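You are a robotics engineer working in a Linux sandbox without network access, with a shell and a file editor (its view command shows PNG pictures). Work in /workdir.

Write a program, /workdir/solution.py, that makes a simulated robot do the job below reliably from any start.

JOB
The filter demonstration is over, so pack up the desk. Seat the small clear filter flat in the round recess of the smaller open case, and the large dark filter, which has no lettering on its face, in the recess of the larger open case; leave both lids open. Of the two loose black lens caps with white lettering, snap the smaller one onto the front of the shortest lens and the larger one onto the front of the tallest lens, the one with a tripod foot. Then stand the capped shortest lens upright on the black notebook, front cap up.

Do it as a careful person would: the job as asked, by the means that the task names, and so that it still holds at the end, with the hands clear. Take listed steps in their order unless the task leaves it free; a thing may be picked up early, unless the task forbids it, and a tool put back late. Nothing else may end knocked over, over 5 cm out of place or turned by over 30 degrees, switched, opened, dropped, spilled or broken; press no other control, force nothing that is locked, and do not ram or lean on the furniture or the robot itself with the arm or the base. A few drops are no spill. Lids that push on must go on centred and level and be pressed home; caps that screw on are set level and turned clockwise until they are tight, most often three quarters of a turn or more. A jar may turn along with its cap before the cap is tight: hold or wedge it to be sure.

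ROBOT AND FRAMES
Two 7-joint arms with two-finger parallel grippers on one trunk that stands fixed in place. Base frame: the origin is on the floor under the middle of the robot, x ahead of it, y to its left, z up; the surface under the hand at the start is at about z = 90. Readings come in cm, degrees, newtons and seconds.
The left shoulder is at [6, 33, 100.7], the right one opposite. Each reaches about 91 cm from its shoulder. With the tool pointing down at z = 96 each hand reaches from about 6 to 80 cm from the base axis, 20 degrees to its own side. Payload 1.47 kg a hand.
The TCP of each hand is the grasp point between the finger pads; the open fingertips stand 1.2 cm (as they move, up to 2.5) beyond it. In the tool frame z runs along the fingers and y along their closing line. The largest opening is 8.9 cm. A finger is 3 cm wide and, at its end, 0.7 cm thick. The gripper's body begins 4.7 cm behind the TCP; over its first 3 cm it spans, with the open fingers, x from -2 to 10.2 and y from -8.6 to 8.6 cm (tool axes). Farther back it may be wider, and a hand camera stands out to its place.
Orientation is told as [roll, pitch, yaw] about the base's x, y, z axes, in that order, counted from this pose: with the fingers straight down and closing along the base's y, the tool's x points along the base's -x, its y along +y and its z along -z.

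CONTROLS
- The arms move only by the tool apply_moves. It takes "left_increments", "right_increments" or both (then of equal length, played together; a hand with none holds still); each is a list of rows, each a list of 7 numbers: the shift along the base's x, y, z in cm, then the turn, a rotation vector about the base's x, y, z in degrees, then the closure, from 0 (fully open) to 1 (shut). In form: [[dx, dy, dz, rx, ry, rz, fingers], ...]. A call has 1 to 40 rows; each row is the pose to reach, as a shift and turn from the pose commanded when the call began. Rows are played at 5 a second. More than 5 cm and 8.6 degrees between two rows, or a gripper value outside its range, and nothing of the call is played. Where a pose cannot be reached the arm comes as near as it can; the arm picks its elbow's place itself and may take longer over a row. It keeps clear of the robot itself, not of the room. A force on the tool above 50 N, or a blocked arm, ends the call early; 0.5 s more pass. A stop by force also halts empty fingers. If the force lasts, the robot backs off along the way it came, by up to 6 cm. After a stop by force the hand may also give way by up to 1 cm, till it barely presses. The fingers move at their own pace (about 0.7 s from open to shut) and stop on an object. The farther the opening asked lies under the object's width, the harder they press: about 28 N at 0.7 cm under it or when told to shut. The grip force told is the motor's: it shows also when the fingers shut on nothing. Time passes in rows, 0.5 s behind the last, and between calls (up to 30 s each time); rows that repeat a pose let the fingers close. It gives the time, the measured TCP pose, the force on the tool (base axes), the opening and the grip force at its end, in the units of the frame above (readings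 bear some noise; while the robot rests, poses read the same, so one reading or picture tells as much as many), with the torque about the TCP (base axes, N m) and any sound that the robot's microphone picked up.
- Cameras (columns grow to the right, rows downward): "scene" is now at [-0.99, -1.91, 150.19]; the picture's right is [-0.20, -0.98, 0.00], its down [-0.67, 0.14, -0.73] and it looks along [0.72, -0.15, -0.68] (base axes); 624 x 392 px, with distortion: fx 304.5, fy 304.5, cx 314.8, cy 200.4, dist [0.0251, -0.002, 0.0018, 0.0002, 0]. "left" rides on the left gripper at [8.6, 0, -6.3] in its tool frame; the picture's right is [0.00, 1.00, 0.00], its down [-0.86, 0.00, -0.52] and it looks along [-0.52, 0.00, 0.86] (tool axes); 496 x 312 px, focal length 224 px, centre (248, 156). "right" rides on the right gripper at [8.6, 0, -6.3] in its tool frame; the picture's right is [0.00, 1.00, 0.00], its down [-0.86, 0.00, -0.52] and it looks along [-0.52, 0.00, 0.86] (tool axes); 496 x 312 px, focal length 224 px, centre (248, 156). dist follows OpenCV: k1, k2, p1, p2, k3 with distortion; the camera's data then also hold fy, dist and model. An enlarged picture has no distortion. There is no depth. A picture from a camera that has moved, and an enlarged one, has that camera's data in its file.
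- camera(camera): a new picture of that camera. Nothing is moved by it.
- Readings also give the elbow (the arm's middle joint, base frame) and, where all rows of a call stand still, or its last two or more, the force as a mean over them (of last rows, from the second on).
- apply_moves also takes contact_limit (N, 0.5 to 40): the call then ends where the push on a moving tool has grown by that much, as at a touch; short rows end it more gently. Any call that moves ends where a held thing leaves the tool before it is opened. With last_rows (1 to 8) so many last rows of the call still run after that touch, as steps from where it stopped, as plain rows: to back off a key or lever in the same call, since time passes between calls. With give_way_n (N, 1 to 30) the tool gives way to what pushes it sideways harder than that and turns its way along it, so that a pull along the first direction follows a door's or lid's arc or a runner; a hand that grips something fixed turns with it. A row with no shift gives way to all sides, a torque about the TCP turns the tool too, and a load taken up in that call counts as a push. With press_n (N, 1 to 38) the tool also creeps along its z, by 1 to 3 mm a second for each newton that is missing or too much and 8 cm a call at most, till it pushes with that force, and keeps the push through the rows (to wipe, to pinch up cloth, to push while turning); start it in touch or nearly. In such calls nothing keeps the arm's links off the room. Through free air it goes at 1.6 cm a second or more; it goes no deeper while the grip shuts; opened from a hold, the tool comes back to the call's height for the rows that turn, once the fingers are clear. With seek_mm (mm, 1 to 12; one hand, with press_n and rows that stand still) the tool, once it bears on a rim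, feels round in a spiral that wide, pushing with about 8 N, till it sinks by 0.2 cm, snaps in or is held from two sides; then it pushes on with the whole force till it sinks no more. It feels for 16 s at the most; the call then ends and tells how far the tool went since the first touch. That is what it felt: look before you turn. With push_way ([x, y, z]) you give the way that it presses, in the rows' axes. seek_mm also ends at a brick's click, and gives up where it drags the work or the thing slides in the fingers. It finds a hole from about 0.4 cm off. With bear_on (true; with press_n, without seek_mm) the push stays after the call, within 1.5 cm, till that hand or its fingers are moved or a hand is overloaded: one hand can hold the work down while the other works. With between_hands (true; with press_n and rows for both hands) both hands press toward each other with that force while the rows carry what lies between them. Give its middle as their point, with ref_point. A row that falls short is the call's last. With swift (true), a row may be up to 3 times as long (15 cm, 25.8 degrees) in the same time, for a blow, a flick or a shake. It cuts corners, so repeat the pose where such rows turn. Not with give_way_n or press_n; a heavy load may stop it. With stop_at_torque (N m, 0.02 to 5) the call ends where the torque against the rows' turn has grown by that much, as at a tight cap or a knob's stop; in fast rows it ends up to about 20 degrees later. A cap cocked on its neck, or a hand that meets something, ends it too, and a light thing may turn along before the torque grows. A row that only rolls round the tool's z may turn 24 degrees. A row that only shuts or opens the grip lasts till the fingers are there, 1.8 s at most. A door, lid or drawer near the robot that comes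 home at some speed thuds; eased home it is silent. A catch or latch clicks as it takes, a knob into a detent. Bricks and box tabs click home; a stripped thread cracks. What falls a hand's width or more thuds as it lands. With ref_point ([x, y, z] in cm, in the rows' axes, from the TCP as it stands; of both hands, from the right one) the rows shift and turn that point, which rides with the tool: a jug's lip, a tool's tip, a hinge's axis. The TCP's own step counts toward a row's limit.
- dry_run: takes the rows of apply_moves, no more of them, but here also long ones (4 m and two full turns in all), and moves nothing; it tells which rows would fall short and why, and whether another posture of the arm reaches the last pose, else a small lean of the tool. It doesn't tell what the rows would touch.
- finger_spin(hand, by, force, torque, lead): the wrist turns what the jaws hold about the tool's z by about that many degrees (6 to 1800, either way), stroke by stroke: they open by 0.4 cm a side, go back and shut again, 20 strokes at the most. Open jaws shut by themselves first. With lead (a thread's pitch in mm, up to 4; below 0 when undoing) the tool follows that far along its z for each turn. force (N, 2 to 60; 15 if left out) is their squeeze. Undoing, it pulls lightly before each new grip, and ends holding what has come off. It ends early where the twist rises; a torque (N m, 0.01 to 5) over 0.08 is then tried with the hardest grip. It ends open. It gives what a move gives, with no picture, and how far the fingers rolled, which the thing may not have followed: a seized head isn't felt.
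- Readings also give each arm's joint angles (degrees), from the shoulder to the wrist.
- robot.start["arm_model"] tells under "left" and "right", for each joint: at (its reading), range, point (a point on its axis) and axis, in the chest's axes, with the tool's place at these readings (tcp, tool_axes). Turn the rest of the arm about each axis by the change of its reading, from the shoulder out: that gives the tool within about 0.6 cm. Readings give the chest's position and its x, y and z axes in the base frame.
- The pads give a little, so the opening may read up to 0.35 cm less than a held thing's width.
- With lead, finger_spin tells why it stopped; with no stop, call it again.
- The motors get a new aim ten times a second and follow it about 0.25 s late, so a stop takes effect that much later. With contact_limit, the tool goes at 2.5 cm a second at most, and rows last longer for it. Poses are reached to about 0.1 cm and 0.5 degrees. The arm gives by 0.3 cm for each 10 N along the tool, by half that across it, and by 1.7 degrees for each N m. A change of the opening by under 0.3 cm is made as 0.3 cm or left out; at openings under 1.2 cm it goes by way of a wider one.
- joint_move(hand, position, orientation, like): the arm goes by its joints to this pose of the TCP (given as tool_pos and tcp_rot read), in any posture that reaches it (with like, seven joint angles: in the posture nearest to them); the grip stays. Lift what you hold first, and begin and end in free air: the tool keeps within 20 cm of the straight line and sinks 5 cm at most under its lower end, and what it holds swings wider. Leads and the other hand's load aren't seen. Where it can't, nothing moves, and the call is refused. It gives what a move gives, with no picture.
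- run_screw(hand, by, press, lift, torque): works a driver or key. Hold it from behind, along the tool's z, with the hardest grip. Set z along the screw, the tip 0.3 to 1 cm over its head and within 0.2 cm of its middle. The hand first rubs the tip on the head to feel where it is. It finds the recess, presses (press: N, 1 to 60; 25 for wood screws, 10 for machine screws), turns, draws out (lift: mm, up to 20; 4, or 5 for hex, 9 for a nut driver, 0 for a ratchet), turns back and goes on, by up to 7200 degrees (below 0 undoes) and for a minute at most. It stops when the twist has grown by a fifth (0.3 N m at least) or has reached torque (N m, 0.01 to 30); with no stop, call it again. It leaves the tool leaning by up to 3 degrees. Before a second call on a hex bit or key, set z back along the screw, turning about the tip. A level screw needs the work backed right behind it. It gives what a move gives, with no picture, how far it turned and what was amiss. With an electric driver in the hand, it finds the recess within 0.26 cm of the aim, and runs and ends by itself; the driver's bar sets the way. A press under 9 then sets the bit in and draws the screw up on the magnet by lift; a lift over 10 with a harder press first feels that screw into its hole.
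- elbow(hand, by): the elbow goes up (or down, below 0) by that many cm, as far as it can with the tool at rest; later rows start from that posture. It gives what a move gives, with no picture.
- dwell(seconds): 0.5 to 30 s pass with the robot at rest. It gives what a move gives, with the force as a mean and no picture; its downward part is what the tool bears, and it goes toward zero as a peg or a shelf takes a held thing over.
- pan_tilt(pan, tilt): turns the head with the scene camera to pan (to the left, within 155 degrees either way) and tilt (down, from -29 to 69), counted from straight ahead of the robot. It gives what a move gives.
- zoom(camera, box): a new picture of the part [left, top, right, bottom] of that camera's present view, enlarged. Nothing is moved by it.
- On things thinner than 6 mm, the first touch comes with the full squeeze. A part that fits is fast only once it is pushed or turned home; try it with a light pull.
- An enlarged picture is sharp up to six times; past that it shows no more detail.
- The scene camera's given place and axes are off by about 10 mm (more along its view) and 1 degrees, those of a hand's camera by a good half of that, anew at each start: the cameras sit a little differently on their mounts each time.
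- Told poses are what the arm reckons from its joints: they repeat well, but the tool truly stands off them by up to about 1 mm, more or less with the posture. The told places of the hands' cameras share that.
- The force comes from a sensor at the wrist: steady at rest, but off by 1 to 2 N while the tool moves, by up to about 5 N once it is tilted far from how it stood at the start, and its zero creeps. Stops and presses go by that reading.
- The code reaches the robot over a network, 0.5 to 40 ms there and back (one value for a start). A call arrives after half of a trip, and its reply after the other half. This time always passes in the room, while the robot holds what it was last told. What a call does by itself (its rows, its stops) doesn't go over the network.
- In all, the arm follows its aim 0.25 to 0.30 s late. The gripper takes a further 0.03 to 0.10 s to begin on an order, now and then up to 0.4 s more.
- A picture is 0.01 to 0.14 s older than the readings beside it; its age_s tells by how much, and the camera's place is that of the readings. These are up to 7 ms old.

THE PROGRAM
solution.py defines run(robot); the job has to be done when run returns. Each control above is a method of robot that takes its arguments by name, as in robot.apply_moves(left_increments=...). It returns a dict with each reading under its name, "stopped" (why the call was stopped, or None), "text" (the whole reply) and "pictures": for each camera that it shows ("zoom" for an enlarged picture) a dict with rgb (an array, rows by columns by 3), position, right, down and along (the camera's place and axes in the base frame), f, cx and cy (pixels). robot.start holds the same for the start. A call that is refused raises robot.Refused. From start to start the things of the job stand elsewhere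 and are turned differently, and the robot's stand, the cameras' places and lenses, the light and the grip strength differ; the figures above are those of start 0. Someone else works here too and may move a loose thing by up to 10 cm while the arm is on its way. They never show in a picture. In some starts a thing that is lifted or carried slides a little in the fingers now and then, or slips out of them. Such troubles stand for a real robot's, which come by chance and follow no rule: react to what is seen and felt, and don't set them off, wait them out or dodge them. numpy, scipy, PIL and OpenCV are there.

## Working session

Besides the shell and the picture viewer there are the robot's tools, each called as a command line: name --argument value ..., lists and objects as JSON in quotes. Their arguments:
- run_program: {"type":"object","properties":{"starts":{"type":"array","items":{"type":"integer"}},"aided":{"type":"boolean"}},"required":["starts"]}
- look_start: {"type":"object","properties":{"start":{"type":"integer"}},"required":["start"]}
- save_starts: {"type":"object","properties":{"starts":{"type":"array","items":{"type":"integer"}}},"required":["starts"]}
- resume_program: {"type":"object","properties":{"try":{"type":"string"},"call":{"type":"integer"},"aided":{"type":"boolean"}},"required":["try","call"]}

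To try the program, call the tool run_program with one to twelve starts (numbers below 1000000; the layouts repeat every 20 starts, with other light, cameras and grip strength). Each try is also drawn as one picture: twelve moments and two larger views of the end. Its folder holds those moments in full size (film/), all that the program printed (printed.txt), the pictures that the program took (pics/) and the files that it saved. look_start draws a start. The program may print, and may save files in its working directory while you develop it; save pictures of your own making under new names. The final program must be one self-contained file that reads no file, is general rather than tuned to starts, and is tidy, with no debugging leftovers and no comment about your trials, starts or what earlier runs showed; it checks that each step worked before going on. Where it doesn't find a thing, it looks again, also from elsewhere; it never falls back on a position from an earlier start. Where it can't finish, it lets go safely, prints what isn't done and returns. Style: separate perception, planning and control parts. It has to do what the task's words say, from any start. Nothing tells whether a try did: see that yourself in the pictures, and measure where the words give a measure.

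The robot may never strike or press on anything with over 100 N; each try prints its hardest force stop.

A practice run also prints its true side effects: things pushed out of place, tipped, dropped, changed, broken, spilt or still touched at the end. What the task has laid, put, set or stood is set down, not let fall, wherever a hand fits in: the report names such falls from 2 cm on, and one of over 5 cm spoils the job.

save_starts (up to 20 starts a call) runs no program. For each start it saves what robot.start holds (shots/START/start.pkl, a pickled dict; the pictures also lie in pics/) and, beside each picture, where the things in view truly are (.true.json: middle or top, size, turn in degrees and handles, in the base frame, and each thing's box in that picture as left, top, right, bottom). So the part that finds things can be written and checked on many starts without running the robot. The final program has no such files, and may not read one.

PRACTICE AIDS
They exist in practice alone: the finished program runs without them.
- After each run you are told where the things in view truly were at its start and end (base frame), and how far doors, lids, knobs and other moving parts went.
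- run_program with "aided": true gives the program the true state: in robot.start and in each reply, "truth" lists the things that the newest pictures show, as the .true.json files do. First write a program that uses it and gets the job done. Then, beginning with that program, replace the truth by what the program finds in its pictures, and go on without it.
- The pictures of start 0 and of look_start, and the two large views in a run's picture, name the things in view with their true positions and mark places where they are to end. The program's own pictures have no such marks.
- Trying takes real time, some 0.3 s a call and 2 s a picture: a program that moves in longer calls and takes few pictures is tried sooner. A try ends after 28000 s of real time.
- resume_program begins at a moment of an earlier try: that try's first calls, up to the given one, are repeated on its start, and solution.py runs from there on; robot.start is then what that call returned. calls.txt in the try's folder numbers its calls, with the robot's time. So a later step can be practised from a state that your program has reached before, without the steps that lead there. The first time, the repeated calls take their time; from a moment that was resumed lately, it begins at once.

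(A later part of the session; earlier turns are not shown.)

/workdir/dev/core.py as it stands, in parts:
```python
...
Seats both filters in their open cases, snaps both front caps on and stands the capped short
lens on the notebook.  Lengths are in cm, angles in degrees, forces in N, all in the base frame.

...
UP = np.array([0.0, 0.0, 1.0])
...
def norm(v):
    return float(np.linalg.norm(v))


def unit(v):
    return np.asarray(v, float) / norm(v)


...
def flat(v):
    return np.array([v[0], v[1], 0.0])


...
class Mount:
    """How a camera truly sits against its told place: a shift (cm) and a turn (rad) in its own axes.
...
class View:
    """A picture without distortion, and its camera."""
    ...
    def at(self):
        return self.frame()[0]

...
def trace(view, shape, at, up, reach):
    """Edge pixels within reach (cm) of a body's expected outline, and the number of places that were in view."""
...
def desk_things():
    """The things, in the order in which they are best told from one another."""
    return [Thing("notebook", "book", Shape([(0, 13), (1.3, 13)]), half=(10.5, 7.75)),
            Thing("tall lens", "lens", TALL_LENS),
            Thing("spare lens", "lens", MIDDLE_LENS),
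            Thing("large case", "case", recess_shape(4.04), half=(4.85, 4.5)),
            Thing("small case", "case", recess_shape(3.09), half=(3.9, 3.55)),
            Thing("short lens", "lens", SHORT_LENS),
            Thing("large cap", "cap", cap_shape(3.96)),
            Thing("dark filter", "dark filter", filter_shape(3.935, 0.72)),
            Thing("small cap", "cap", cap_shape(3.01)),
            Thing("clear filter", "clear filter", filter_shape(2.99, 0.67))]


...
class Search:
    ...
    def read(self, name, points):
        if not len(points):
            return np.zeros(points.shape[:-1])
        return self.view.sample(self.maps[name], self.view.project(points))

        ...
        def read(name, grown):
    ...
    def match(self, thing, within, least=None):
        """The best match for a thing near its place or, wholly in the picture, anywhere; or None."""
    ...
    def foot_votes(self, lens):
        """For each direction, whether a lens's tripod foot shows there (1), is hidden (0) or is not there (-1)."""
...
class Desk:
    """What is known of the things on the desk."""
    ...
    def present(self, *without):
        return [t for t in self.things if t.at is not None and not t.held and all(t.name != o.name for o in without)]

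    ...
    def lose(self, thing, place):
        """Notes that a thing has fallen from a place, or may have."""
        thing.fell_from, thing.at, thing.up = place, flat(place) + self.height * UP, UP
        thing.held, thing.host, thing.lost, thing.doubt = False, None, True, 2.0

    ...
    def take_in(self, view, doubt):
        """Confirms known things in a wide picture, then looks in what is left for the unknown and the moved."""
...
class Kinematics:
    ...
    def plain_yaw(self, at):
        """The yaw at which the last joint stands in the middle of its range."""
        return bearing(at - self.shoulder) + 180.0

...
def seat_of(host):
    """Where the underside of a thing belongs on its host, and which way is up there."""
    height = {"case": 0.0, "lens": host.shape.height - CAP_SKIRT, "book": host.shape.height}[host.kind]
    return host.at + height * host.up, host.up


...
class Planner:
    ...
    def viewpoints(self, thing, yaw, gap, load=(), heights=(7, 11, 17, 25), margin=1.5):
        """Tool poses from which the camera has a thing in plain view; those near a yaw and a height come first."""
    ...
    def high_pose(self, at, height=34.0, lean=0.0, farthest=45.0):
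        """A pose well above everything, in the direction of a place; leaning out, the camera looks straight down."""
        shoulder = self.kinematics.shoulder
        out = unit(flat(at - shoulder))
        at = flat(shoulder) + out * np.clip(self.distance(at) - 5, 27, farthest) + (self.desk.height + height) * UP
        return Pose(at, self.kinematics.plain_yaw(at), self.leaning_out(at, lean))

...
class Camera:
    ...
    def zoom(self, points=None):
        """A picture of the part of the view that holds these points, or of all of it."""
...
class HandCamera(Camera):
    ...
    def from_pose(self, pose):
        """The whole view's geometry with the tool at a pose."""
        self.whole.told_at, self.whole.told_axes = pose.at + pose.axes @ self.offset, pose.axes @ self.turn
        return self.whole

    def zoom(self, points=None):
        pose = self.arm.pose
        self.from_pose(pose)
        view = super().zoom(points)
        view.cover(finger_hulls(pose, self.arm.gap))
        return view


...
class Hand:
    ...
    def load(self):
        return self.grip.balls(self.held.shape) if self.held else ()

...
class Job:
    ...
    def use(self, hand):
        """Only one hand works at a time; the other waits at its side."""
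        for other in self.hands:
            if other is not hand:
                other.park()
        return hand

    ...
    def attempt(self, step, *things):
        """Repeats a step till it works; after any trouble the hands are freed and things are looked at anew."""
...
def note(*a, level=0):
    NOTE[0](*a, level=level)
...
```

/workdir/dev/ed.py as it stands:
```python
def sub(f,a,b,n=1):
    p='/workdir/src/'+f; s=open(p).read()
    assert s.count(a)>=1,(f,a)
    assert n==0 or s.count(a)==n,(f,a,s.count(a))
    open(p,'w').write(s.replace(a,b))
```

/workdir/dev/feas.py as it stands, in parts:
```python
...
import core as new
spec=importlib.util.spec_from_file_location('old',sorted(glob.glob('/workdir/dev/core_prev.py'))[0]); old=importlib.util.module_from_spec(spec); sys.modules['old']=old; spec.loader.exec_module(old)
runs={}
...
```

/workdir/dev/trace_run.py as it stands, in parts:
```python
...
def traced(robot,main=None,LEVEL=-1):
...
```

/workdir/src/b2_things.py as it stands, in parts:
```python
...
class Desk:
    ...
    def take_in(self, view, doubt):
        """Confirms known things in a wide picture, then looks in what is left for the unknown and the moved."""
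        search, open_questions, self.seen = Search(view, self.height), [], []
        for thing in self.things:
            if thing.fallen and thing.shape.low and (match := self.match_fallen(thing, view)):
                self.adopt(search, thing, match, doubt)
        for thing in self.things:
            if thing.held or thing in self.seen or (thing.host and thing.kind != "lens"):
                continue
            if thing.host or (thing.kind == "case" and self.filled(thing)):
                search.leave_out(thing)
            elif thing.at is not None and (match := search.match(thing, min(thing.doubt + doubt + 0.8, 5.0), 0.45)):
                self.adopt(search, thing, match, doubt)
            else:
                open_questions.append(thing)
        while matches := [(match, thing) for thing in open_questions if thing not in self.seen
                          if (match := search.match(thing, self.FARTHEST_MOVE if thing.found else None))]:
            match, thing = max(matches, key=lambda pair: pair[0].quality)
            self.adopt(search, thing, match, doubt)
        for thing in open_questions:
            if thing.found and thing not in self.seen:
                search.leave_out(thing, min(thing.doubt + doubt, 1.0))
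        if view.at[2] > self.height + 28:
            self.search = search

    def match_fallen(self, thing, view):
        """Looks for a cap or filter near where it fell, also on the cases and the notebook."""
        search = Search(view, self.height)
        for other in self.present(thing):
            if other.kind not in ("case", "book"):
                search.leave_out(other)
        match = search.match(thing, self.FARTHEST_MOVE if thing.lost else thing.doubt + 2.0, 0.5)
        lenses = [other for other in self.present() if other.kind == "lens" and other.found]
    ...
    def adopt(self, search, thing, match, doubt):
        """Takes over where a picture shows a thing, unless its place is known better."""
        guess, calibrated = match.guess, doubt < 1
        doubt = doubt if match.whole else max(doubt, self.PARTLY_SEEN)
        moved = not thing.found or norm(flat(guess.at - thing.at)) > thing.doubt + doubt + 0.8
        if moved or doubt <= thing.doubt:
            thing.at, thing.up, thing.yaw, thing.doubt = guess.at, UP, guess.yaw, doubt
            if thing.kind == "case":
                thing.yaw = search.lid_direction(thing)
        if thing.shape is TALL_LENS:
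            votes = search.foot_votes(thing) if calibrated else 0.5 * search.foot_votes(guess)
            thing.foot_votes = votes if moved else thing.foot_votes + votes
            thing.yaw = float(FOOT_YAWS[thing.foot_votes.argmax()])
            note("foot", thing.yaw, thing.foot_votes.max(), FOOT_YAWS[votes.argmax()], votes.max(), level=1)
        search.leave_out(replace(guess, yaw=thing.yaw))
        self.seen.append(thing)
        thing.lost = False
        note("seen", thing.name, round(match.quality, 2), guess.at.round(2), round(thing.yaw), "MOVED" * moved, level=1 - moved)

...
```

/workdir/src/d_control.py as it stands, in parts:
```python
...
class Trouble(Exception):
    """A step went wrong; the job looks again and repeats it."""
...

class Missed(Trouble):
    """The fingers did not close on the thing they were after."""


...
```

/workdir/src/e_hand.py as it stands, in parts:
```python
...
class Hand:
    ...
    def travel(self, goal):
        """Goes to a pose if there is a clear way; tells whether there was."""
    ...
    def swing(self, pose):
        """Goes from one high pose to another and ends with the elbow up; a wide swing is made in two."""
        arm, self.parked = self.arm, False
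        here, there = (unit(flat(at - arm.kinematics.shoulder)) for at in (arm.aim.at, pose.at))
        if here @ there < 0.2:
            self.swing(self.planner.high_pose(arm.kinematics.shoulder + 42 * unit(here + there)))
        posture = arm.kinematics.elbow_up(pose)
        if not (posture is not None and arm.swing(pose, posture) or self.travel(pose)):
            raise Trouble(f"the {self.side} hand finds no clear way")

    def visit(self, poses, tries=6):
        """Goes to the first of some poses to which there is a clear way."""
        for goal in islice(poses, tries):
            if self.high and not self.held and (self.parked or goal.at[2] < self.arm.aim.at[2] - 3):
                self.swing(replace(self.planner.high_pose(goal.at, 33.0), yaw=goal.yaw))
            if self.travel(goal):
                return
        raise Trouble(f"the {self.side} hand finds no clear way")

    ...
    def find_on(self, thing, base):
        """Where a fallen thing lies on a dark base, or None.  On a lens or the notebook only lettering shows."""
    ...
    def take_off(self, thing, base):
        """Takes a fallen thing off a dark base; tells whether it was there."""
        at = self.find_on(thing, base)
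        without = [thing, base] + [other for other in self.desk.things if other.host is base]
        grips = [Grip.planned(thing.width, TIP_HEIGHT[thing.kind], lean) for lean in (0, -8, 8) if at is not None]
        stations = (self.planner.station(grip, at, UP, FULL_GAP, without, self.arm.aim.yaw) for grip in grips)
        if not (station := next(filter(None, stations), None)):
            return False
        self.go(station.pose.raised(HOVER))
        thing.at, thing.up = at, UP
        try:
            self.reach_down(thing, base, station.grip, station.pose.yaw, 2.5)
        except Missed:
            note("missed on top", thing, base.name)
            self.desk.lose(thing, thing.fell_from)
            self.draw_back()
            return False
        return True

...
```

View /workdir/view/a.png

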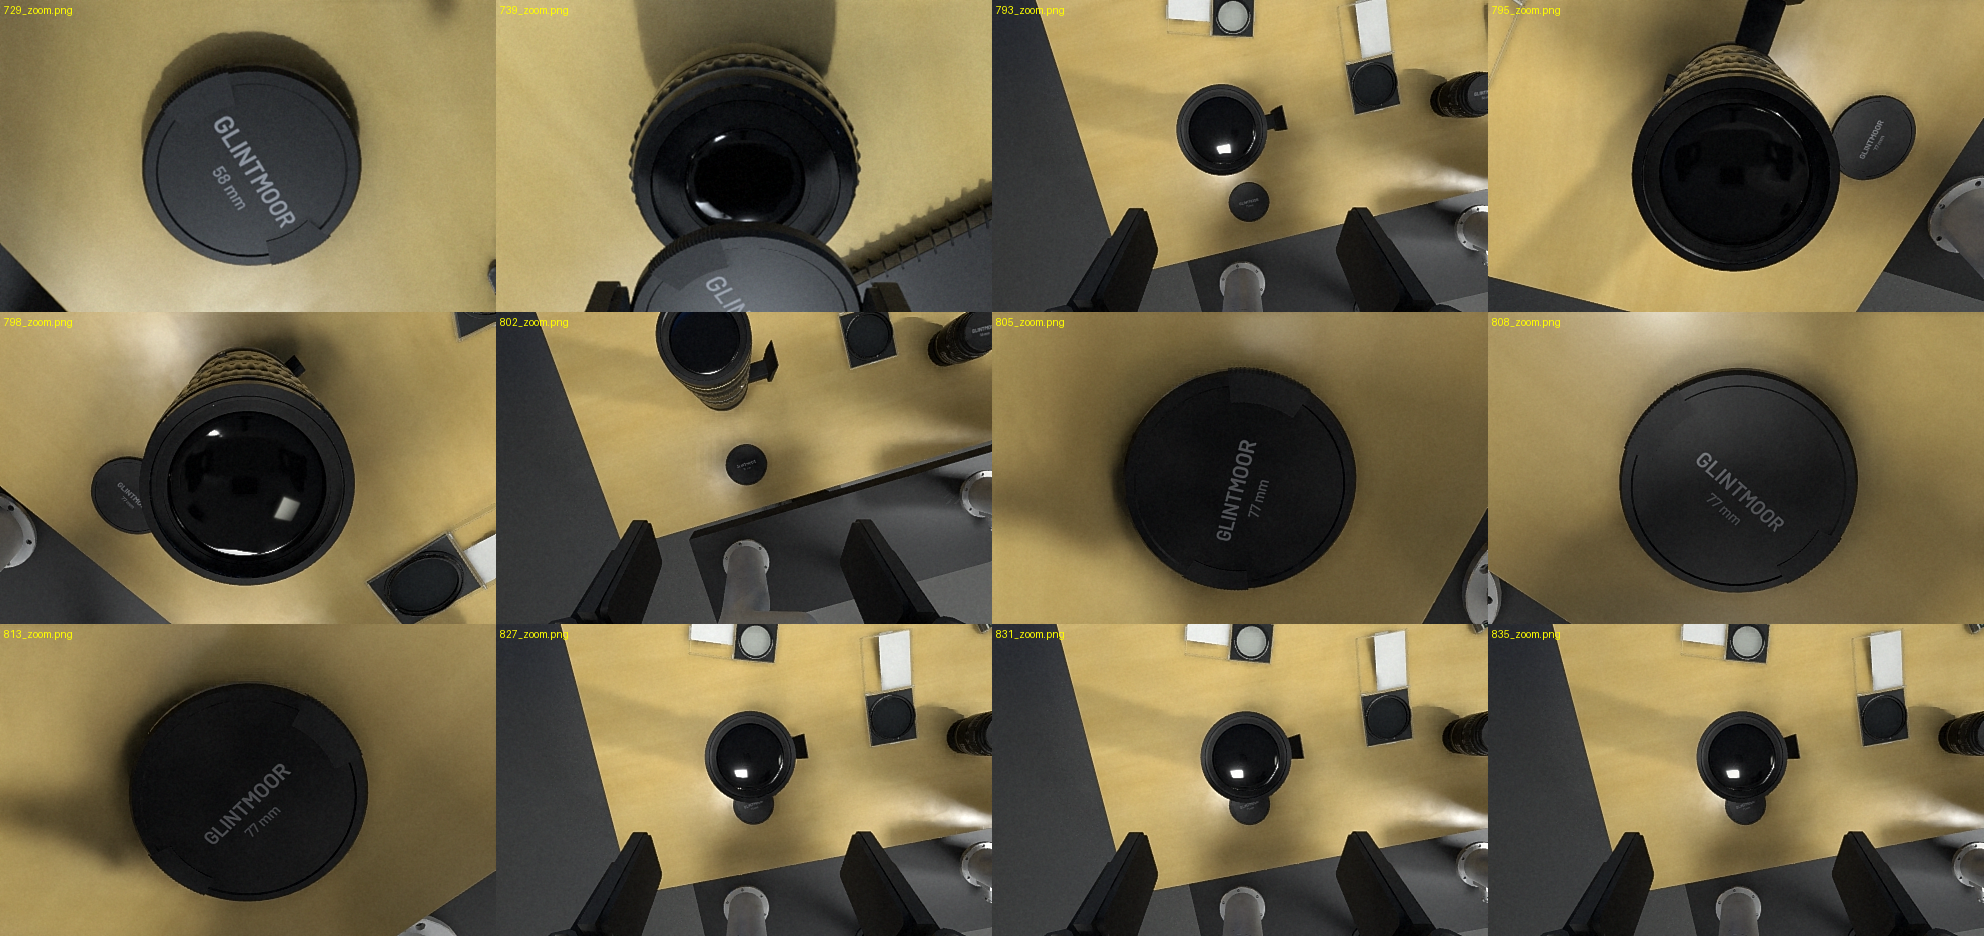

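```bash
cd /workdir; ls shots | head -3; cat > /tmp/t1.py <<'E'
import sys,pickle,json,numpy as np
sys.path.insert(0,'/workdir/dev')
import core
from core import *
from PIL import Image
core.note=lambda *a,**k: print('  note',*[x.name if isinstance(x,Thing) else x for x in a])
st=pickle.load(open('/workdir/shots/108/start.pkl','rb'))
class R:
    start=st
    class Refused(Exception): pass
job=Job(R()); desk=job.desk; hand=job.hands[0]
def put(n,x,y,z=90.0,yaw=0,doubt=.1):
    t=desk[n]; t.at=np.array([x,y,z]); t.yaw=yaw; t.doubt=doubt; return t
tl=put('tall lens',47,25,yaw=270); tl.foot_votes[90]=3
put('short lens',43,-16); put('large case',49,-3,90.32,0); put('small case',67.1,19.5,90.32,74); put('notebook',47,-33)
cap=desk['large cap']; desk.lose(cap,np.array([42,25,116.]))
seat=seat_of(tl)[0]
guess=replace(cap,at=seat,up=UP)
plain=hand.arm.kinematics.plain_yaw(seat)
for spin in (-60,60):
    print([ (p.at.round(1),round(p.yaw)) for p in islice(hand.planner.viewpoints(guess,plain+spin,8.9,(),heights=(9,14,20,26),margin=tl.shape.radius-2),3)])
def view(f):
    j=json.load(open(f+'.json')); j['rgb']=np.array(Image.open(f+'.png').convert('RGB')); return View(j,hand.camera.mount)
for n in (827,831,835):
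    desk.take_in(view(f'/workdir/runs/065_start2008/pics/{n}_zoom'),0.8)
    print([(t.name,t.at.round(1),round(t.doubt,1)) for t in desk.present()])
    guess=replace(cap,at=seat_of(tl)[0],up=UP)
    print([ (p.at.round(1),round(p.yaw)) for p in islice(hand.planner.viewpoints(guess,plain-60,8.9,(),heights=(9,14,20,26),margin=tl.shape.radius-2),3)])
E
python3 /tmp/t1.py; cat src/b1_views.py | head -120
```

```text
0
1
10
[(array([ 46.4,  26.9, 121.6]), 109), (array([ 47. ,  27. , 121.6]), 89), (array([ 45.7,  26.6, 121.6]), 129)]
[(array([ 45.7,  23.5, 121.6]), 229), (array([ 45.3,  24. , 121.6]), 209), (array([ 46.3,  23.1, 121.6]), 249)]
  note seen large cap 0.66 [37.55 25.13 90.  ] 0 MOVED
  note foot 270.0 3.2591516375541687 270.0 0.25915164
  note seen tall lens 0.88 [46.93 24.62 90.  ] 270 
  note seen small case 0.4 [67.45 19.08 90.32] 74 
  note seen short lens 0.99 [ 42.83 -16.67  90.  ] 0 
[('notebook', array([ 47., -33.,  90.]), 0.1), ('tall lens', array([47., 25., 90.]), 0.1), ('large case', array([49. , -3. , 90.3]), 0.1), ('small case', array([67.1, 19.5, 90.3]), 0.1), ('short lens', array([ 43., -16.,  90.]), 0.1), ('large cap', array([37.6, 25.1, 90. ]), 0.8)]
[(array([ 46.4,  26.9, 121.6]), 109), (array([ 47. ,  27. , 121.6]), 89), (array([ 45.7,  26.6, 121.6]), 129)]
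  note seen large cap 0.63 [37.52 25.15 90.  ] 0 
  note foot 270.0 3.5160182118415833 270.0 0.25686657
  note seen tall lens 0.84 [46.91 24.63 90.  ] 270 
  note seen small case 0.38 [67.41 19.05 90.32] 74 
  note seen short lens 0.99 [ 42.81 -16.62  90.  ] 0 
[('notebook', array([ 47., -33.,  90.]), 0.1), ('tall lens', array([47., 25., 90.]), 0.1), ('large case', array([49. , -3. , 90.3]), 0.1), ('small case', array([67.1, 19.5, 90.3]), 0.1), ('short lens', array([ 43., -16.,  90.]), 0.1), ('large cap', array([37.5, 25.1, 90. ]), 0.8)]
[(array([ 46.4,  26.9, 121.6]), 109), (array([ 47. ,  27. , 121.6]), 89), (array([ 45.7,  26.6, 121.6]), 129)]
  note seen large cap 0.64 [37.52 25.15 90.  ] 0 
  note foot 270.0 3.7728852927684784 270.0 0.25686708
  note seen tall lens 0.84 [46.91 24.63 90.  ] 270 
  note seen small case 0.38 [67.4  19.04 90.32] 74 
  note seen short lens 0.99 [ 42.81 -16.63  90.  ] 0 
[('notebook', array([ 47., -33.,  90.]), 0.1), ('tall lens', array([47., 25., 90.]), 0.1), ('large case', array([49. , -3. , 90.3]), 0.1), ('small case', array([67.1, 19.5, 90.3]), 0.1), ('short lens', array([ 43., -16.,  90.]), 0.1), ('large cap', array([37.5, 25.1, 90. ]), 0.8)]
[(array([ 46.4,  26.9, 121.6]), 109), (array([ 47. ,  27. , 121.6]), 89), (array([ 45.7,  26.6, 121.6]), 129)]
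# ======================================================================================
# Perception: pictures
# ======================================================================================

class Mount:
    """How a camera truly sits against its told place: a shift (cm) and a turn (rad) in its own axes.

    The gains undo its colour cast; they bring the desk in a first picture to the colour of wood."""
    WOOD = np.array([1.0, 0.86, 0.53])

    def __init__(self, picture):
        colours = cv2.GaussianBlur(np.asarray(picture["rgb"], np.float32), (0, 0), 1.5).reshape(-1, 3)
        warmth = colours[:, 0] - colours[:, 2]
        desk = np.median(colours[warmth >= np.percentile(warmth, 95)], axis=0) + 1
        self.error, self.gains = np.zeros(6), np.float32(self.WOOD * desk[0] / desk)


class View:
    """A picture without distortion, and its camera."""

    def __init__(self, picture, mount):
        self.rgb = np.asarray(picture["rgb"], np.float32) * mount.gains
        self.size = self.rgb.shape[1::-1]
        self.f, self.centre = float(picture["f"]), np.array([picture["cx"], picture["cy"]], float) - 0.5
        self.told_at = np.array(picture["position"], float)
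        u, _, v = np.linalg.svd(np.array([picture["right"], picture["down"], picture["along"]], float).T)
        self.told_axes, self.mount = u @ v, mount
        self.covered = np.zeros(self.rgb.shape[:2], np.uint8)

    def frame(self, error=None):
        error = self.mount.error if error is None else error
        return self.told_at + self.told_axes @ error[:3], self.told_axes @ Rotation.from_rotvec(error[3:]).as_matrix()

    @property
    def at(self):
        return self.frame()[0]

    def depth(self, points):
        at, axes = self.frame()
        return (points - at) @ axes[:, 2]

    def project(self, points):
        at, axes = self.frame()
        local = (points - at) @ axes
        return self.centre + self.f * local[..., :2] / np.maximum(local[..., 2:], 0.5)

    def shows(self, points):
        return bool((np.abs(self.project(points) - self.centre) < self.centre).all())

    def rays(self, pixels, error=None):
        at, axes = self.frame(error)
        return at, np.concatenate([(pixels - self.centre) / self.f, np.ones_like(pixels[..., :1])], -1) @ axes.T

    def on_plane(self, pixels, z):
        at, rays = self.rays(np.asarray(pixels, float))
        return at + rays * ((z - at[2]) / rays[..., 2:])

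    def sample(self, image, pixels, outside=np.nan):
        """Values of an image (of this picture's size) at pixels given as an array [..., n, 2]."""
        grid = np.clip(pixels, -9, 9999).reshape(-1, pixels.shape[-2], 2).astype(np.float32)
        values = [cv2.remap(image, part, None, cv2.INTER_LINEAR, borderMode=cv2.BORDER_CONSTANT,
                            borderValue=(outside,) * 4) for part in np.array_split(grid, len(grid) // 30000 + 1)]
        return np.concatenate(values).reshape(pixels.shape[:-1] + image.shape[2:])

    def hull_mask(self, point_sets):
        """The pixels that the convex hulls of some sets of points take up."""
        mask = np.zeros(self.rgb.shape[:2], np.uint8)
        for points in point_sets:
            points = points[self.depth(points) > 0.5]
            if len(points) > 2:
                pixels = np.clip(self.project(points) * 8, -1e5, 1e5).astype(np.int32)
                cv2.fillConvexPoly(mask, cv2.convexHull(pixels), 1, shift=3)
        return mask

    def cover(self, point_sets):
        """Marks what is hidden behind the robot or another body."""
        self.covered |= self.hull_mask(point_sets)


def ball_hulls(balls):
    ring = heading_ring(8)
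    sphere = np.vstack([ring, ring[:, ::-1], ring[:, [0, 2, 1]]])
    return [ball[:3] + 1.1 * ball[3] * sphere for ball in balls]


def finger_hulls(pose, gap):
    """What the fingers hide, as sets of points."""
    tip = tip_reach(gap)
    return [pose.at + np.array([(x, side * y, z) for x in (-1.75, 1.75) for y in (gap / 2 - 0.2, gap / 2 + thick)
                                for z in (tip - back, tip - 5)]) @ pose.axes.T
            for side in (-1, 1) for thick, back in ((0.95, -0.2), (1.7, 0.8))]


# ======================================================================================
# Perception: fitting round bodies to their outlines
# ======================================================================================

class Shape:
    """A body of revolution, from (height, radius) pairs.  A hollow one is a light patch seen through a dark wall.

    A low one is hugged by its shadow, from which only the wood's colour tells it."""

    def __init__(self, profile, hollow=False):
        self.corners, self.hollow = np.array(profile, float), hollow
        self.profile = np.vstack([np.linspace(a, b, int(abs(b[0] - a[0]) / 0.3) + 2)
                                  for a, b in zip(self.corners, self.corners[1:])])
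        self.height, self.radius = self.corners[:, 0].max(), self.corners[:, 1].max()
        self.low = self.height < 1 and not hollow

    def circles(self, at, up=UP, grown=0.0):
        around = heading_ring(72) @ leaning(up).T
        return [at + z * up + (r + grown) * around for z, r in self.corners]

    def hulls(self, at, up=UP, grown=0.0):
        circles = self.circles(at, up, grown)
        return [np.vstack(pair) for pair in zip(circles, circles[1:])]

    def mask(self, view, at, up=UP):
        if self.hollow:
            return np.minimum.reduce([view.hull_mask([circle]) for circle in self.circles(at, up)])
```

```bash
cd /workdir; cat > /tmp/t2.py <<'E'
import sys,pickle,json,glob,numpy as np
sys.path.insert(0,'/workdir/dev')
import core
from core import *
from PIL import Image
log=[]
core.note=lambda *a,**k: log.append(a)
d='/workdir/runs/065_start2008/pics/'
def pic(f):
    j=json.load(open(f+'.json')); j['rgb']=np.array(Image.open(f+'.png').convert('RGB')); return j
fs=sorted(glob.glob(d+'*.json')); print([f[len(d):] for f in fs[:6]])
m={s:Mount(pic(d+'000_'+s)) for s in ('left','right','scene')}
desk=Desk()
for f in fs:
    if 'zoom' not in f: continue
    j=pic(f[:-5]); n=int(f[len(d):len(d)+3])
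    if j['f']>320 or j['position'][2]<118: 
        continue
    side='scene' if j['position'][2]>145 else None
    if not side:
        al=np.array(j['down']); p=np.array(j['position'])
        # the camera lies in the vertical plane of its shoulder
        side=min(('left','right'),key=lambda s: abs(np.cross(unit(flat(p-[6,33*(1 if s=='left' else -1),0])),unit(flat(al)))[2]))
    if n>60: m['left'].error=np.array([-0.325,0.087,0.224,0.007,-0.001,0.001])
    if n>90: m['right'].error=np.array([-0.352,0.178,-0.291,0.007,-0.001,0])
    log.clear()
    desk.take_in(View(j,m[side]),3.5 if side=='scene' else 0.8 if n>90 else 1.5)
    print(n,side,np.round(j['position']),[(a[1],a[2],a[3][:2].round(1).tolist(),a[5]) for a in log if a[0]=='seen' and (a[5] or 'tall' in a[1] or 'spare' in a[1])])
    if n>830: break
E
python3 /tmp/t2.py 2>&1 | cut -c1-260
```

```text
['000_left.json', '000_right.json', '000_scene.json', '007_zoom.json', '012_zoom.json', '039_zoom.json']
7 scene [ -2.   0. 149.] [('short lens', np.float64(1.0), [40.8, -16.3], 'MOVED'), ('large cap', np.float64(1.0), [31.2, 24.0], 'MOVED'), ('small cap', np.float64(1.0), [30.1, -19.3], 'MOVED'), ('clear filter', np.float64(1.0), [36.0, 13.8], 'MOVED'), ('dark f
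12 left [ 43.  -0. 133.] [('tall lens', np.float64(0.19), [46.4, 23.3], '')]
63 right [ 47.  -4. 133.] []
90 left [ 46.  23. 133.] [('tall lens', np.float64(0.93), [47.0, 25.0], '')]
100 left [ 38.  27. 133.] [('tall lens', np.float64(0.53), [47.0, 25.0], '')]
104 left [ 37.  24. 133.] [('tall lens', np.float64(0.56), [47.0, 24.9], '')]
119 right [ 34. -18. 133.] []
131 right [ 34.  -3. 133.] []
146 left [ 55.  22. 133.] [('tall lens', np.float64(0.51), [47.0, 24.9], '')]
157 left [ 44.   1. 133.] [('tall lens', np.float64(0.12), [46.9, 23.3], '')]
168 left [ 55.  22. 133.] [('tall lens', np.float64(0.47), [47.0, 24.9], '')]
180 left [ 38.  15. 133.] [('tall lens', np.float64(0.68), [46.9, 24.9], '')]
210 left [ 55.  22. 133.] [('tall lens', np.float64(0.54), [47.0, 25.0], '')]
221 left [ 44.   1. 133.] [('tall lens', np.float64(0.17), [46.9, 23.4], '')]
232 left [ 55.  22. 133.] [('tall lens', np.float64(0.48), [47.0, 25.0], '')]
243 left [ 38.  15. 133.] [('tall lens', np.float64(0.66), [47.0, 25.0], '')]
314 left [ 44.   1. 133.] [('tall lens', np.float64(0.19), [46.7, 23.3], '')]
325 left [ 34.  -3. 133.] [('tall lens', np.float64(0.64), [46.9, 24.8], '')]
350 left [ 44.   1. 133.] [('tall lens', np.float64(0.11), [46.8, 23.2], '')]
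378 left [ 35.  -2. 133.] [('tall lens', np.float64(0.69), [46.9, 24.8], '')]
388 left [ 44.   1. 133.] [('tall lens', np.float64(0.16), [46.7, 23.3], '')]
399 left [ 45.   1. 133.] [('tall lens', np.float64(0.13), [46.9, 23.4], '')]
409 left [ 35.  -2. 133.] [('tall lens', np.float64(0.65), [46.9, 24.8], '')]
434 left [ 45.   1. 133.] [('tall lens', np.float64(0.15), [46.8, 23.3], '')]
448 right [ 36.  -2. 133.] []
462 left [ 44.   1. 133.] [('tall lens', np.float64(0.15), [46.8, 23.3], '')]
476 right [ 47.  -4. 133.] []
489 left [ 36.  -2. 133.] [('tall lens', np.float64(0.58), [46.9, 24.8], '')]
563 left [ 45.   1. 133.] [('tall lens', np.float64(0.12), [46.9, 23.3], ''), ('dark filter', np.float64(0.89), [42.4, -3.0], 'MOVED')]
574 left [ 42.  -2. 133.] [('tall lens', np.float64(0.18), [46.4, 23.2], '')]
603 left [ 30.  -3. 133.] [('dark filter', np.float64(1.0), [30.3, -2.9], 'MOVED')]
613 left [ 44.   1. 133.] [('tall lens', np.float64(0.17), [46.7, 23.2], '')]
624 left [ 45.   1. 133.] [('tall lens', np.float64(0.12), [46.8, 23.2], '')]
634 left [ 30.  -3. 133.] []
709 right [ 43. -16. 133.] []
719 right [ 34. -18. 133.] []
793 left [ 46.  23. 133.] [('tall lens', np.float64(0.87), [47.0, 25.0], '')]
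802 left [ 37.  24. 133.] [('tall lens', np.float64(0.54), [47.0, 25.0], '')]
827 left [ 47.  25. 133.] [('tall lens', np.float64(0.89), [47.0, 25.0], '')]
831 left [ 47.  25. 133.] [('tall lens', np.float64(0.89), [47.0, 25.0], '')]
```

```bash
cd /workdir; cat > /tmp/t3.py <<'E'
import sys,pickle,json,glob,numpy as np
sys.path.insert(0,'/workdir/dev')
import core
from core import *
st=pickle.load(open('/workdir/shots/108/start.pkl','rb'))
class R:
    start=st
    class Refused(Exception): pass
job=Job(R()); hand=job.hands[0]
for at in ([47,25,90],[46.09,23.27,90],[47,25.45,90]):
    p=hand.planner.high_pose(np.array(at,float),lean=25.0); v=hand.camera.from_pose(p); print(at,p.at.round(2),v.told_at.round(2))
for run,ns in (('065',(90,793,827)),):
  for n in ns: print(n,np.round(json.load(open(f'/workdir/runs/{run}_start2008/pics/{n:03d}_zoom.json'))['position'],2))
for f in sorted(glob.glob('/workdir/runs/066_start2008/pics/*zoom.json')):
    j=json.load(open(f))
    if j['position'][2]>130 and abs(j['position'][1]-24)<3 and abs(j['position'][0]-47)<3: print(f[-13:],np.round(j['position'],2))
E
python3 /tmp/t3.py; grep -n -E 'tall lens|spare|TROUBLE' runs/066_start2008/trace.txt | cut -c1-140 | tail -42; grep -l 'seen spare' runs/0[56]*/trace.txt | wc -l; grep -h 'seen spare.*MOVED' runs/0[456]*/trace.txt | awk '{print $6,$7,$8,$9,$10}' | head -60 | tr '\n' ';'
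```

```text
[47, 25, 90] [ 42.09  25.96 124.  ] [ 47.15  24.98 133.37]
[46.09, 23.27, 90] [ 41.23  24.45 124.  ] [ 46.24  23.24 133.37]
[47, 25.45, 90] [ 42.08  26.36 124.  ] [ 47.15  25.43 133.37]
90 [ 46.22  23.32 133.34]
793 [ 46.35  23.04 133.37]
827 [ 47.29  25.17 133.31]
089_zoom.json [ 46.23  23.21 133.36]
591_zoom.json [ 47.21  24.88 133.41]
8:12s #1 seen tall lens 0.80 [44.33 23.55 90.  ] 267 MOVED
12:21s #2 seen tall lens 0.29 [46.09 23.27 90.  ] 270 
63:132s #16 seen tall lens 0.93 [47.05 24.93 90.  ] 270 
72:136s #17 recognise tall lens [47.01 24.98 90.04] 0.89 1.00
74:141s #18 recognise tall lens [47.01 25.   90.06] 0.88 1.00
75:141s #18 measured tall lens [47.0 25.0 t0 z90.8 y-90.0] (-0.03,-0.02,90.04 t0.1 s0.88 v1.00) (0.00,-0.02,90.03 t0.0 s0.87 v1.00)
76:141s #18 yaw tall lens [47.0 25.0 t0 z90.8 y-90.0] 270.00
79:146s #19 seen tall lens 0.52 [46.95 24.93 90.  ] 270 
86:148s #20 seen tall lens 0.50 [47.   24.91 90.  ] 267 
129:212s #29 seen tall lens 0.53 [47.04 24.95 90.  ] 270 
144:229s #32 seen tall lens 0.26 [46.46 23.25 90.  ] 57 MOVED
160:247s #35 seen tall lens 0.52 [47.01 24.93 90.  ] 273 
175:264s #38 seen tall lens 0.69 [46.97 24.92 90.  ] 270 
197:296s #41 TROUBLE the fingers missed the clear filter
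200:303s #42 seen tall lens 0.50 [47.07 24.97 90.  ] 273 
215:320s #45 seen tall lens 0.36 [46.96 24.81 90.  ] 270 
231:337s #48 seen tall lens 0.48 [47.04 24.93 90.  ] 273 
246:355s #51 seen tall lens 0.80 [46.95 24.9  90.  ] 270 
267:386s #54 TROUBLE the left hand lost what it held
296:440s #61 seen tall lens 0.52 [47.02 24.94 90.  ] 270 
324:488s #67 seen tall lens 0.53 [47.04 24.93 90.  ] 270 
480:854s #91 seen tall lens 0.92 [47.01 24.91 90.  ] 270 
484:859s #92 recognise tall lens [47.02 25.   90.08] 0.83 1.00
486:864s #93 recognise tall lens [47.03 24.94 90.04] 0.88 1.00
487:864s #93 measured tall lens [47.0 25.0 t0 z90.8 y-90.0] (-0.01,-0.06,90.02 t0.1 s0.84 v1.00) (0.02,-0.05,90.01 t0.0 s0.84 v1.00)
488:864s #93 yaw tall lens [47.0 25.0 t0 z90.8 y-90.0] 270.00
491:869s #94 seen tall lens 0.50 [46.99 24.96 90.  ] 270 
509:904s #98 confirmed tall lens [47.0 25.0 t0 z90.8 y-90.0] (0.00,-0.00,90.02 t0.0 s0.82 v0.64)
529:957s #98 pressed large cap [47.1 25.0 t0 z112.0 y-85.0] 20 snap None 0.15 tall lens [47.1 25.0 t0 z90.8 y-90.0]
6
0.38 [52.06 25.34 89.98] 0;0.39 [57.38 25.34 90.02] 0;0.43 [57.18 25.42 90.02] 0;0.48 [ 90.15 -50.58 90.;0.39 [52.39 19.64 89.98] 0;0.50 [17.72 71.05 90. ];0.23 [22.06 66.29 90.01] 0;0.36 [46.92 20.61 89.96] 0;0.34 [50.57 29.47 90. ];0.36 [46.67 20.29 90.02] 0;0.47 [ 83.85 -41.59 90.;0.45 [52.09 15.25 90.02] 0;0.41 [52.27 25.42 90.02] 0;0.36 [22.62 65.12 89.96] 0;0.40 [61.91 20.03 90.02] 0;0.39 [52.64 25.26 90.03] 0;0.36 [18.2 70.69 90.05] 0;
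```

```bash
cd /workdir; python3 - <<'E'
import glob,re,collections
import numpy as np
rows=collections.defaultdict(list)
for f in sorted(glob.glob('runs/0[456]*/trace.txt')):
    if int(f[5:8])<48: continue
    last={}
    L=open(f).read().splitlines()
    seen=[]
    for l in L:
        m=re.match(r'(\d+)s #(\d+) seen (\w+(?: lens| cap| filter| case)?) ([\d.]+) \[\s*([-\d.]+)\s+([-\d.]+)\s+[-\d.]+\s*\] (-?\d+) ?(MOVED)?',l)
        if m: seen.append((int(m[2]),m[3],float(m[4]),np.array([float(m[5]),float(m[6])]),bool(m[8])))
    for i,(n,name,q,p,mv) in enumerate(seen):
        if mv and name in last:
            nxt=[s for s in seen[i+1:] if s[1]==name and s[2]>0.6]
            ok=None if not nxt else np.linalg.norm(nxt[0][3]-p)<1.0
            rows[name].append((q,round(float(np.linalg.norm(p-last[name])),1),ok,f[5:-10],n))
        last[name]=p
for k,v in rows.items():
    print(k,len(v))
    for r in sorted(v,key=lambda r:r[0]):
        if r[0]<0.6: print('   ',r)
E
```

```text
dark filter 40
    (0.39, 0.5, np.False_, '063_start1084', 54)
    (0.42, 15.7, np.False_, '063_start1084', 51)
    (0.42, 15.5, np.False_, '064_start1100', 71)
    (0.44, 0.5, np.False_, '063_start1084', 62)
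    (0.48, 10.6, np.False_, '054_start1032', 43)
    (0.53, 11.3, np.False_, '059_start1066', 83)
small cap 4
large cap 10
    (0.25, 0.1, np.True_, '049_start1032', 177)
    (0.26, 18.6, np.True_, '049_start1032', 154)
    (0.35, 0.5, np.True_, '049_start1032', 169)
    (0.36, 0.6, None, '049_start1032', 192)
    (0.41, 0.8, None, '049_start1032', 195)
    (0.55, 5.8, np.True_, '059_start1069', 81)
clear filter 25
    (0.17, 4.9, None, '053_start1049', 154)
    (0.23, 2.4, None, '053_start1049', 179)
    (0.38, 25.6, np.False_, '063_start1082', 45)
    (0.5, 5.5, None, '053_start1049', 157)
    (0.53, 9.9, None, '053_start1049', 144)
    (0.59, 0.2, np.True_, '064_start1100', 43)
tall lens 7
    (0.26, 1.8, np.False_, '066_start2008', 32)
    (0.33, 1.6, np.False_, '049_start1033', 88)
    (0.35, 1.8, np.False_, '064_start1108', 32)
    (0.36, 2.4, np.False_, '049_start1033', 95)
    (0.52, 2.4, np.True_, '049_start1033', 98)
short lens 3
small case 3
    (0.4, 0.1, np.False_, '053_start1049', 113)
    (0.51, 14.4, np.False_, '059_start1076', 24)
notebook 7
    (0.42, 2.4, np.False_, '064_start1119', 41)
    (0.43, 2.5, np.False_, '063_start1082', 60)
large case 1
```

```bash
cd /workdir; ls dev; sed -n 1,200p dev/trace_run.py
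```

```text
__pycache__
aid.py
b.sh
bench.py
brief.sh
build.sh
bundle.py
cal_stats.py
col.py
col2.py
core.py
core_old.py
core_prev.py
data.py
det.pkl
det.py
det2.py
det3.py
det4.py
dims.py
dims2.py
dims3.py
drops.py
ed.py
ends.py
exp.py
exp_back.py
exp_fast.py
exp_snap.py
feas.py
feas2.py
final.py
foot.py
k1032.py
k1032b.py
k50.py
k51.py
k52.py
k52b.py
kin0.py
lint.py
merits.py
montage.py
mount0.pkl
ortho.py
plan_all.py
probes.py
runner.py
runner_backup.py
sheet.py
show.py
t1.py
t2.py
t3.py
t4.py
t5.py
t6.py
trace_run.py
truth.pkl
xlib.py
"""development runner: the program itself does not see the truth; the trace compares with it"""
import sys,time,pickle,traceback; sys.path.insert(0,'/workdir/dev')
import core
from core import *
from aid import Rec
TN={'notebook':'notebook','tall lens':'telephoto zoom lens','large case':'77mm polarizing filter case','small case':'58mm UV filter case','short lens':'standard prime lens','large cap':'telephoto zoom front cap','dark filter':'77mm polarizing filter','small cap':'standard prime front cap','clear filter':'58mm UV filter'}
MID={'clear filter':.335,'dark filter':.22,'small cap':.39,'large cap':.39,'short lens':3.55}
def traced(robot,main=None,LEVEL=-1):
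    rec=Rec(robot); full=open('trace.txt','w')
    def tr(n):
        t=rec.T.get(TN.get(n)); return None if t is None else (np.array(t.get('top',t.get('centre')),float),t)
    def hook(*a,level=0):
        out=[]; thing=None
        if a[0]=='true in hand':
            _,th,pose,g=a; t=tr(th.name); c=t[0].copy(); c[2]=(t[1]['foot_top_z'][0]+t[1]['foot_top_z'][1])/2 if 0 else c[2]
            a=('   true-grip',((c-(MID[th.name])*pose.axes@g.up-pose.at)@pose.axes-g.at).round(2),'tilt',t[1]['tilt'])
        for x in a:
            if isinstance(x,Thing):
                thing=x; out.append(x.name); rec.log[-1].setdefault('thing',x.name); t=tr(x.name)
                if t: out.append(f"[{t[0][0]} {t[0][1]} t{t[1].get('tilt')} z{t[1].get('foot_top_z',[0])[0]} y{t[1].get('yaw')}]")
            elif isinstance(x,Fit):
                t=tr(thing.name) if thing else None; e=x.at-(flat(t[0]) if t else 0)
                out.append(f'({e[0]:.2f},{e[1]:.2f},{e[2]:.2f} t{tilt_of(x.up):.1f} s{x.support:.2f} v{x.seen:.2f})')
            elif isinstance(x,Station): out.append(f'(merit {x.merit:.2f} yaw {x.pose.yaw:.0f} lean {tilt_of(x.pose.up):.0f})')
            elif isinstance(x,Hand): pass
            elif isinstance(x,(float,np.floating)): out.append(f'{x:.2f}')
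            else: out.append(str(x).replace('np.float64',''))
        line=f"{rec.last.get('time_s',0):.0f}s #{len(rec.log)} "+' '.join(out); print(line,file=full,flush=True)
        if level<=LEVEL: print(line[:150])
    ofit=core.fit; calls=[]
    def fit_(shape,views,at,up=UP,*a,**k):
        r=ofit(shape,views,at,up,*a,**k); return r
    oz=core.Camera.zoom
    def z(self,points=None):
        v=oz(self,points); rec.log[-1]['view']=v; rec.log[-1]['by']=[f.name for f in traceback.extract_stack()[-6:-1]]; return v
    core.Camera.zoom=z
    core.NOTE[0]=hook; t0=time.process_time()
    def full_run(r):
        J=core.Job(r); J.do(); J.head.zoom()
    try: (main or full_run)(rec)
    except Exception: print(traceback.format_exc()[-1500:])
    finally:
        print('cpu',round(time.process_time()-t0),'pics',len(rec.log))
        for l in rec.log:
            if 'view' in l: v=l.pop('view'); l['err']=v.mount.error; l['gains']=v.mount.gains; l['covered']=np.packbits(v.covered>0)
        rec.save()
        T=rec.T; o=[]
        for a,b in(('clear filter','small case'),('dark filter','large case'),('small cap','short lens'),('large cap','tall lens'),('short lens','notebook')):
            try: f,k=T[TN[a]],T[TN[b]]; o.append(f"{a}: {(np.array(f['centre'])-k['centre']).round(1)} t{f['tilt']}/{k['tilt']} z{f['foot_top_z']}")
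            except Exception: o.append(a+' ?')
        print('END',' | '.join(o),file=full,flush=True)
```

```bash
cd /workdir/dev; PYTHONPATH=. python3 - <<'E'
from ed import sub
sub('d_control.py','''class Missed(Trouble):''','''class Blocked(Trouble):
    """There is no clear way to a place."""


class Missed(Trouble):''')
sub('e_hand.py','''            if self.travel(goal):
                return
        raise Trouble(f"the {self.side} hand finds no clear way")''','''            if self.travel(goal):
                return
        raise Blocked(f"the {self.side} hand finds no clear way")''')
sub('e_hand.py','''or self.travel(pose)):
            raise Trouble(''','''or self.travel(pose)):
            raise Blocked(''')
sub('e_hand.py','''        at = self.find_on(thing, base)
        without =''','''        try:
            at = self.find_on(thing, base)
        except Blocked:
            return False
        without =''')
sub('b2_things.py','''        moved = not thing.found or norm(flat(guess.at - thing.at)) > thing.doubt + doubt + 0.8
''','''        blur = doubt if match.quality > 0.45 else max(doubt, self.PARTLY_SEEN)
        moved = not thing.found or norm(flat(guess.at - thing.at)) > thing.doubt + blur + 0.8
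''')
sub('b2_things.py','''        if view.at[2] > self.height + 28:
            self.search = search
''','''        if view.at[2] > self.height + 28:
            self.search = search
        self.drop_double(self["spare lens"])

    def drop_double(self, lens):
        """Forgets a lens that seems to stand where another does; the picture showed a part of that one."""
        if lens.found and any(t.kind == "lens" and norm(flat(t.at - lens.at)) < lens.width for t in self.present(lens)):
            note("double", lens.name, lens.at.round(1))
            lens.at = None
''')
E
cd ..; bash dev/build.sh; cat dev/k1032b.py
```

```text
from show import *
L=load('049_start1032'); l=L[138]; st=pickle.load(open('/workdir/shots/12/start.pkl','rb'))
K=Kinematics(st['arm_model']['left'],st['chest position'],st['chest axes'])
j=np.array(l['read']['left_joint angles']); print(j); p,g=tool(l); print(p)
for at in([59.9,20.8,117.6],[61.8,20.4,117.6],[61.8,20.4,117.3],[61.8,20.4,116],[61.8,20.4,114]):
    K.limits[3,0]=20; q=Pose(np.array(at),167); print(at,np.round(K.solve(j,q,40),1),np.round(K.elbow_up(q),1))
    for lean in(8,14):
        out=unit(flat(q.at-K.shoulder)); q2=Pose(q.at,167,unit(UP-np.tan(np.radians(lean))*out)); print('   lean',lean,np.round(K.elbow_up(q2),1))
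```

save_starts --starts '[2008]'

```text
shots/2008: start.pkl, pics/000_scene.true.json, pics/000_right.true.json, pics/000_left.true.json
```

```bash
cd /workdir; cat dev/aid.py | head -50; cat > solution.py <<'E'
import sys,pickle; sys.path.insert(0,'/workdir/dev')
from trace_run import traced
import core
from core import *
def main(r):
    now=dict(r.start); r.start=pickle.load(open('/workdir/shots/2008/start.pkl','rb'))
    J=Job(r); d=J.desk; J.link.reading.update({k:v for k,v in now.items() if k!='pictures'})
    for h in J.hands: h.arm.aim=h.arm.pose; h.calibrated=True
    J.hands[0].camera.mount.error=np.array([-0.325,0.087,0.224,0.007,-0.001,0.001])
    J.hands[1].camera.mount.error=np.array([-0.352,0.178,-0.291,0.007,-0.001,0]); J.hands[1].parked=True
    def put(n,x,y,z=90.0,yaw=0,doubt=.1,host=None):
        t=d[n]; t.at=np.array([x,y,z]); t.yaw=yaw; t.doubt=doubt; t.host=host and d[host]; return t
    tl=put('tall lens',47,25,yaw=270); tl.foot_votes[90]=3; d.felt=True
    put('short lens',43,-16); put('large case',49,-3,90.32,0); put('small case',67.1,19.5,90.32,74); put('notebook',47,-33,doubt=.8)
    put('dark filter',49,-3,90.32,host='large case'); put('clear filter',67.1,19.5,90.32,host='small case'); put('small cap',43,-16,96,host='short lens')
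    put('spare lens',47,25.4,doubt=.8)
    cap=d['large cap']; print(J.hands[0].arm.pose); d.lose(cap,np.array([40,25,116.]))
    J.attempt(J.put,cap,tl); J.use(None); J.head.zoom(); print(J.reasons)
def run(robot): traced(robot,main,LEVEL=0)
E
```

```text
from core import *
import pickle
class Rec:
    """wraps the robot: keeps the truth and every picture"""
    def __init__(s,robot):
        s.r=robot; s.start=robot.start; s.Refused=robot.Refused; s.T={}; s.log=[]; s.last={}; s.tag=''; s.take(robot.start); s.moves=open('moves.txt','w'); s.n=0
    def take(s,r):
        for t in r.get('truth') or []: s.T[t['name']]={**s.T.get(t['name'],{}),**t}
        s.last.update({k:v for k,v in r.items() if k not in('pictures','truth','text')})
    def __getattr__(s,n):
        def f(**kw):
            r=getattr(s.r,n)(**kw); s.take(r); s.n+=1
            h=next((k[:-11] for k in kw if k.endswith('_increments')),None)
            if h:
                tt=' '.join(f"{k}:{s.T[v]['centre']}t{s.T[v].get('tilt')}z{s.T[v].get('foot_top_z')}" for k,v in NAMES.items() if k in('uv','pol','c58','c77','cap58','cap77') and 'centre' in s.T.get(v,{}) and np.hypot(*(np.array(s.T[v]['centre'])-r[h+'_tool_pos'])[:2])<7)
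                print(s.n,r['time_s'],h[0],len(kw[h+'_increments']),*[f'{k[:5]}={v}' for k,v in kw.items() if k in('contact_limit','press_n')],r[h+'_tool_pos'],r[h+'_finger_gap'],'F',r[h+'_force'],tt.replace(', ',' '),str(r['stopped'] or '')[:70],r.get('heard',''),*[k for k in r if 'leant' in k],file=s.moves,flush=True)
            for c,p in r['pictures'].items():
                s.log.append(dict(tag=s.tag,cam=kw.get('camera',c),box=kw.get('box'),pic=p,read=dict(s.last),T=dict(s.T)))
            return r
        return f
    def save(s,n='log.pkl'): pickle.dump(s.log,open(n,'wb'))
    def c(s,n): t=s.T[n]; return np.array(t.get('centre',t.get('top')),float)
NAMES=dict(uv='58mm UV filter',pol='77mm polarizing filter',c58='58mm UV filter case',c77='77mm polarizing filter case',prime='standard prime lens',tele='telephoto zoom lens',cap58='standard prime front cap',cap77='telephoto zoom front cap',book='notebook')
def true_obstacles(rec):
    t=rec.c(NAMES['tele']); yaw=rec.T[NAMES['tele']]['yaw']
    return [Obstacle(t,113,4.4),Obstacle(t+5.8*heading(yaw),104.5,0.3,(2,2),yaw),Obstacle(rec.c(NAMES['prime']),97,3.8)]
def zoom_at(link,cam,pose,c,w):
    ax=pose.axes; pos=pose.at+ax@[8.6,0,-6.3]; r=ax@[0,1,0]; d=ax@[-.856,0,-.517]; a=ax@[-.517,0,.856]
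    v=c-pos; z=v@a; u,vv=248+224.3*(v@r)/z,156+224.3*(v@d)/z; w=w*224.3/z; hh=w*312/496
    box=[max(0,int(u-w)),max(0,int(vv-hh)),min(496,int(u+w)),min(312,int(vv+hh))]
    return link.call('zoom',camera=cam,box=box)['pictures']['zoom']
def park(arm):
    k=arm.kinematics; s=1 if arm.side=='left' else -1
    at=k.shoulder+heading(s*85)*30; at[2]=126
    p=Pose(at,k.plain_yaw(at))
    if arm.aim.at[2]<122:
        at=arm.aim.at; d=flat(at-k.shoulder)
        arm.move(arm.aim.at_height(max(at[2],104)), Pose(flat(k.shoulder)+unit(d)*min(norm(d),48)+UP*123,arm.aim.yaw))
    arm.swing(p,k.elbow_up(p))
def ready(arm,goal):
    k=arm.kinematics; d=flat(goal.at-k.shoulder); at=flat(k.shoulder)+unit(d)*np.clip(norm(d),25,46)+UP*123
    p=Pose(at,goal.yaw); arm.swing(p,k.elbow_up(p))
```

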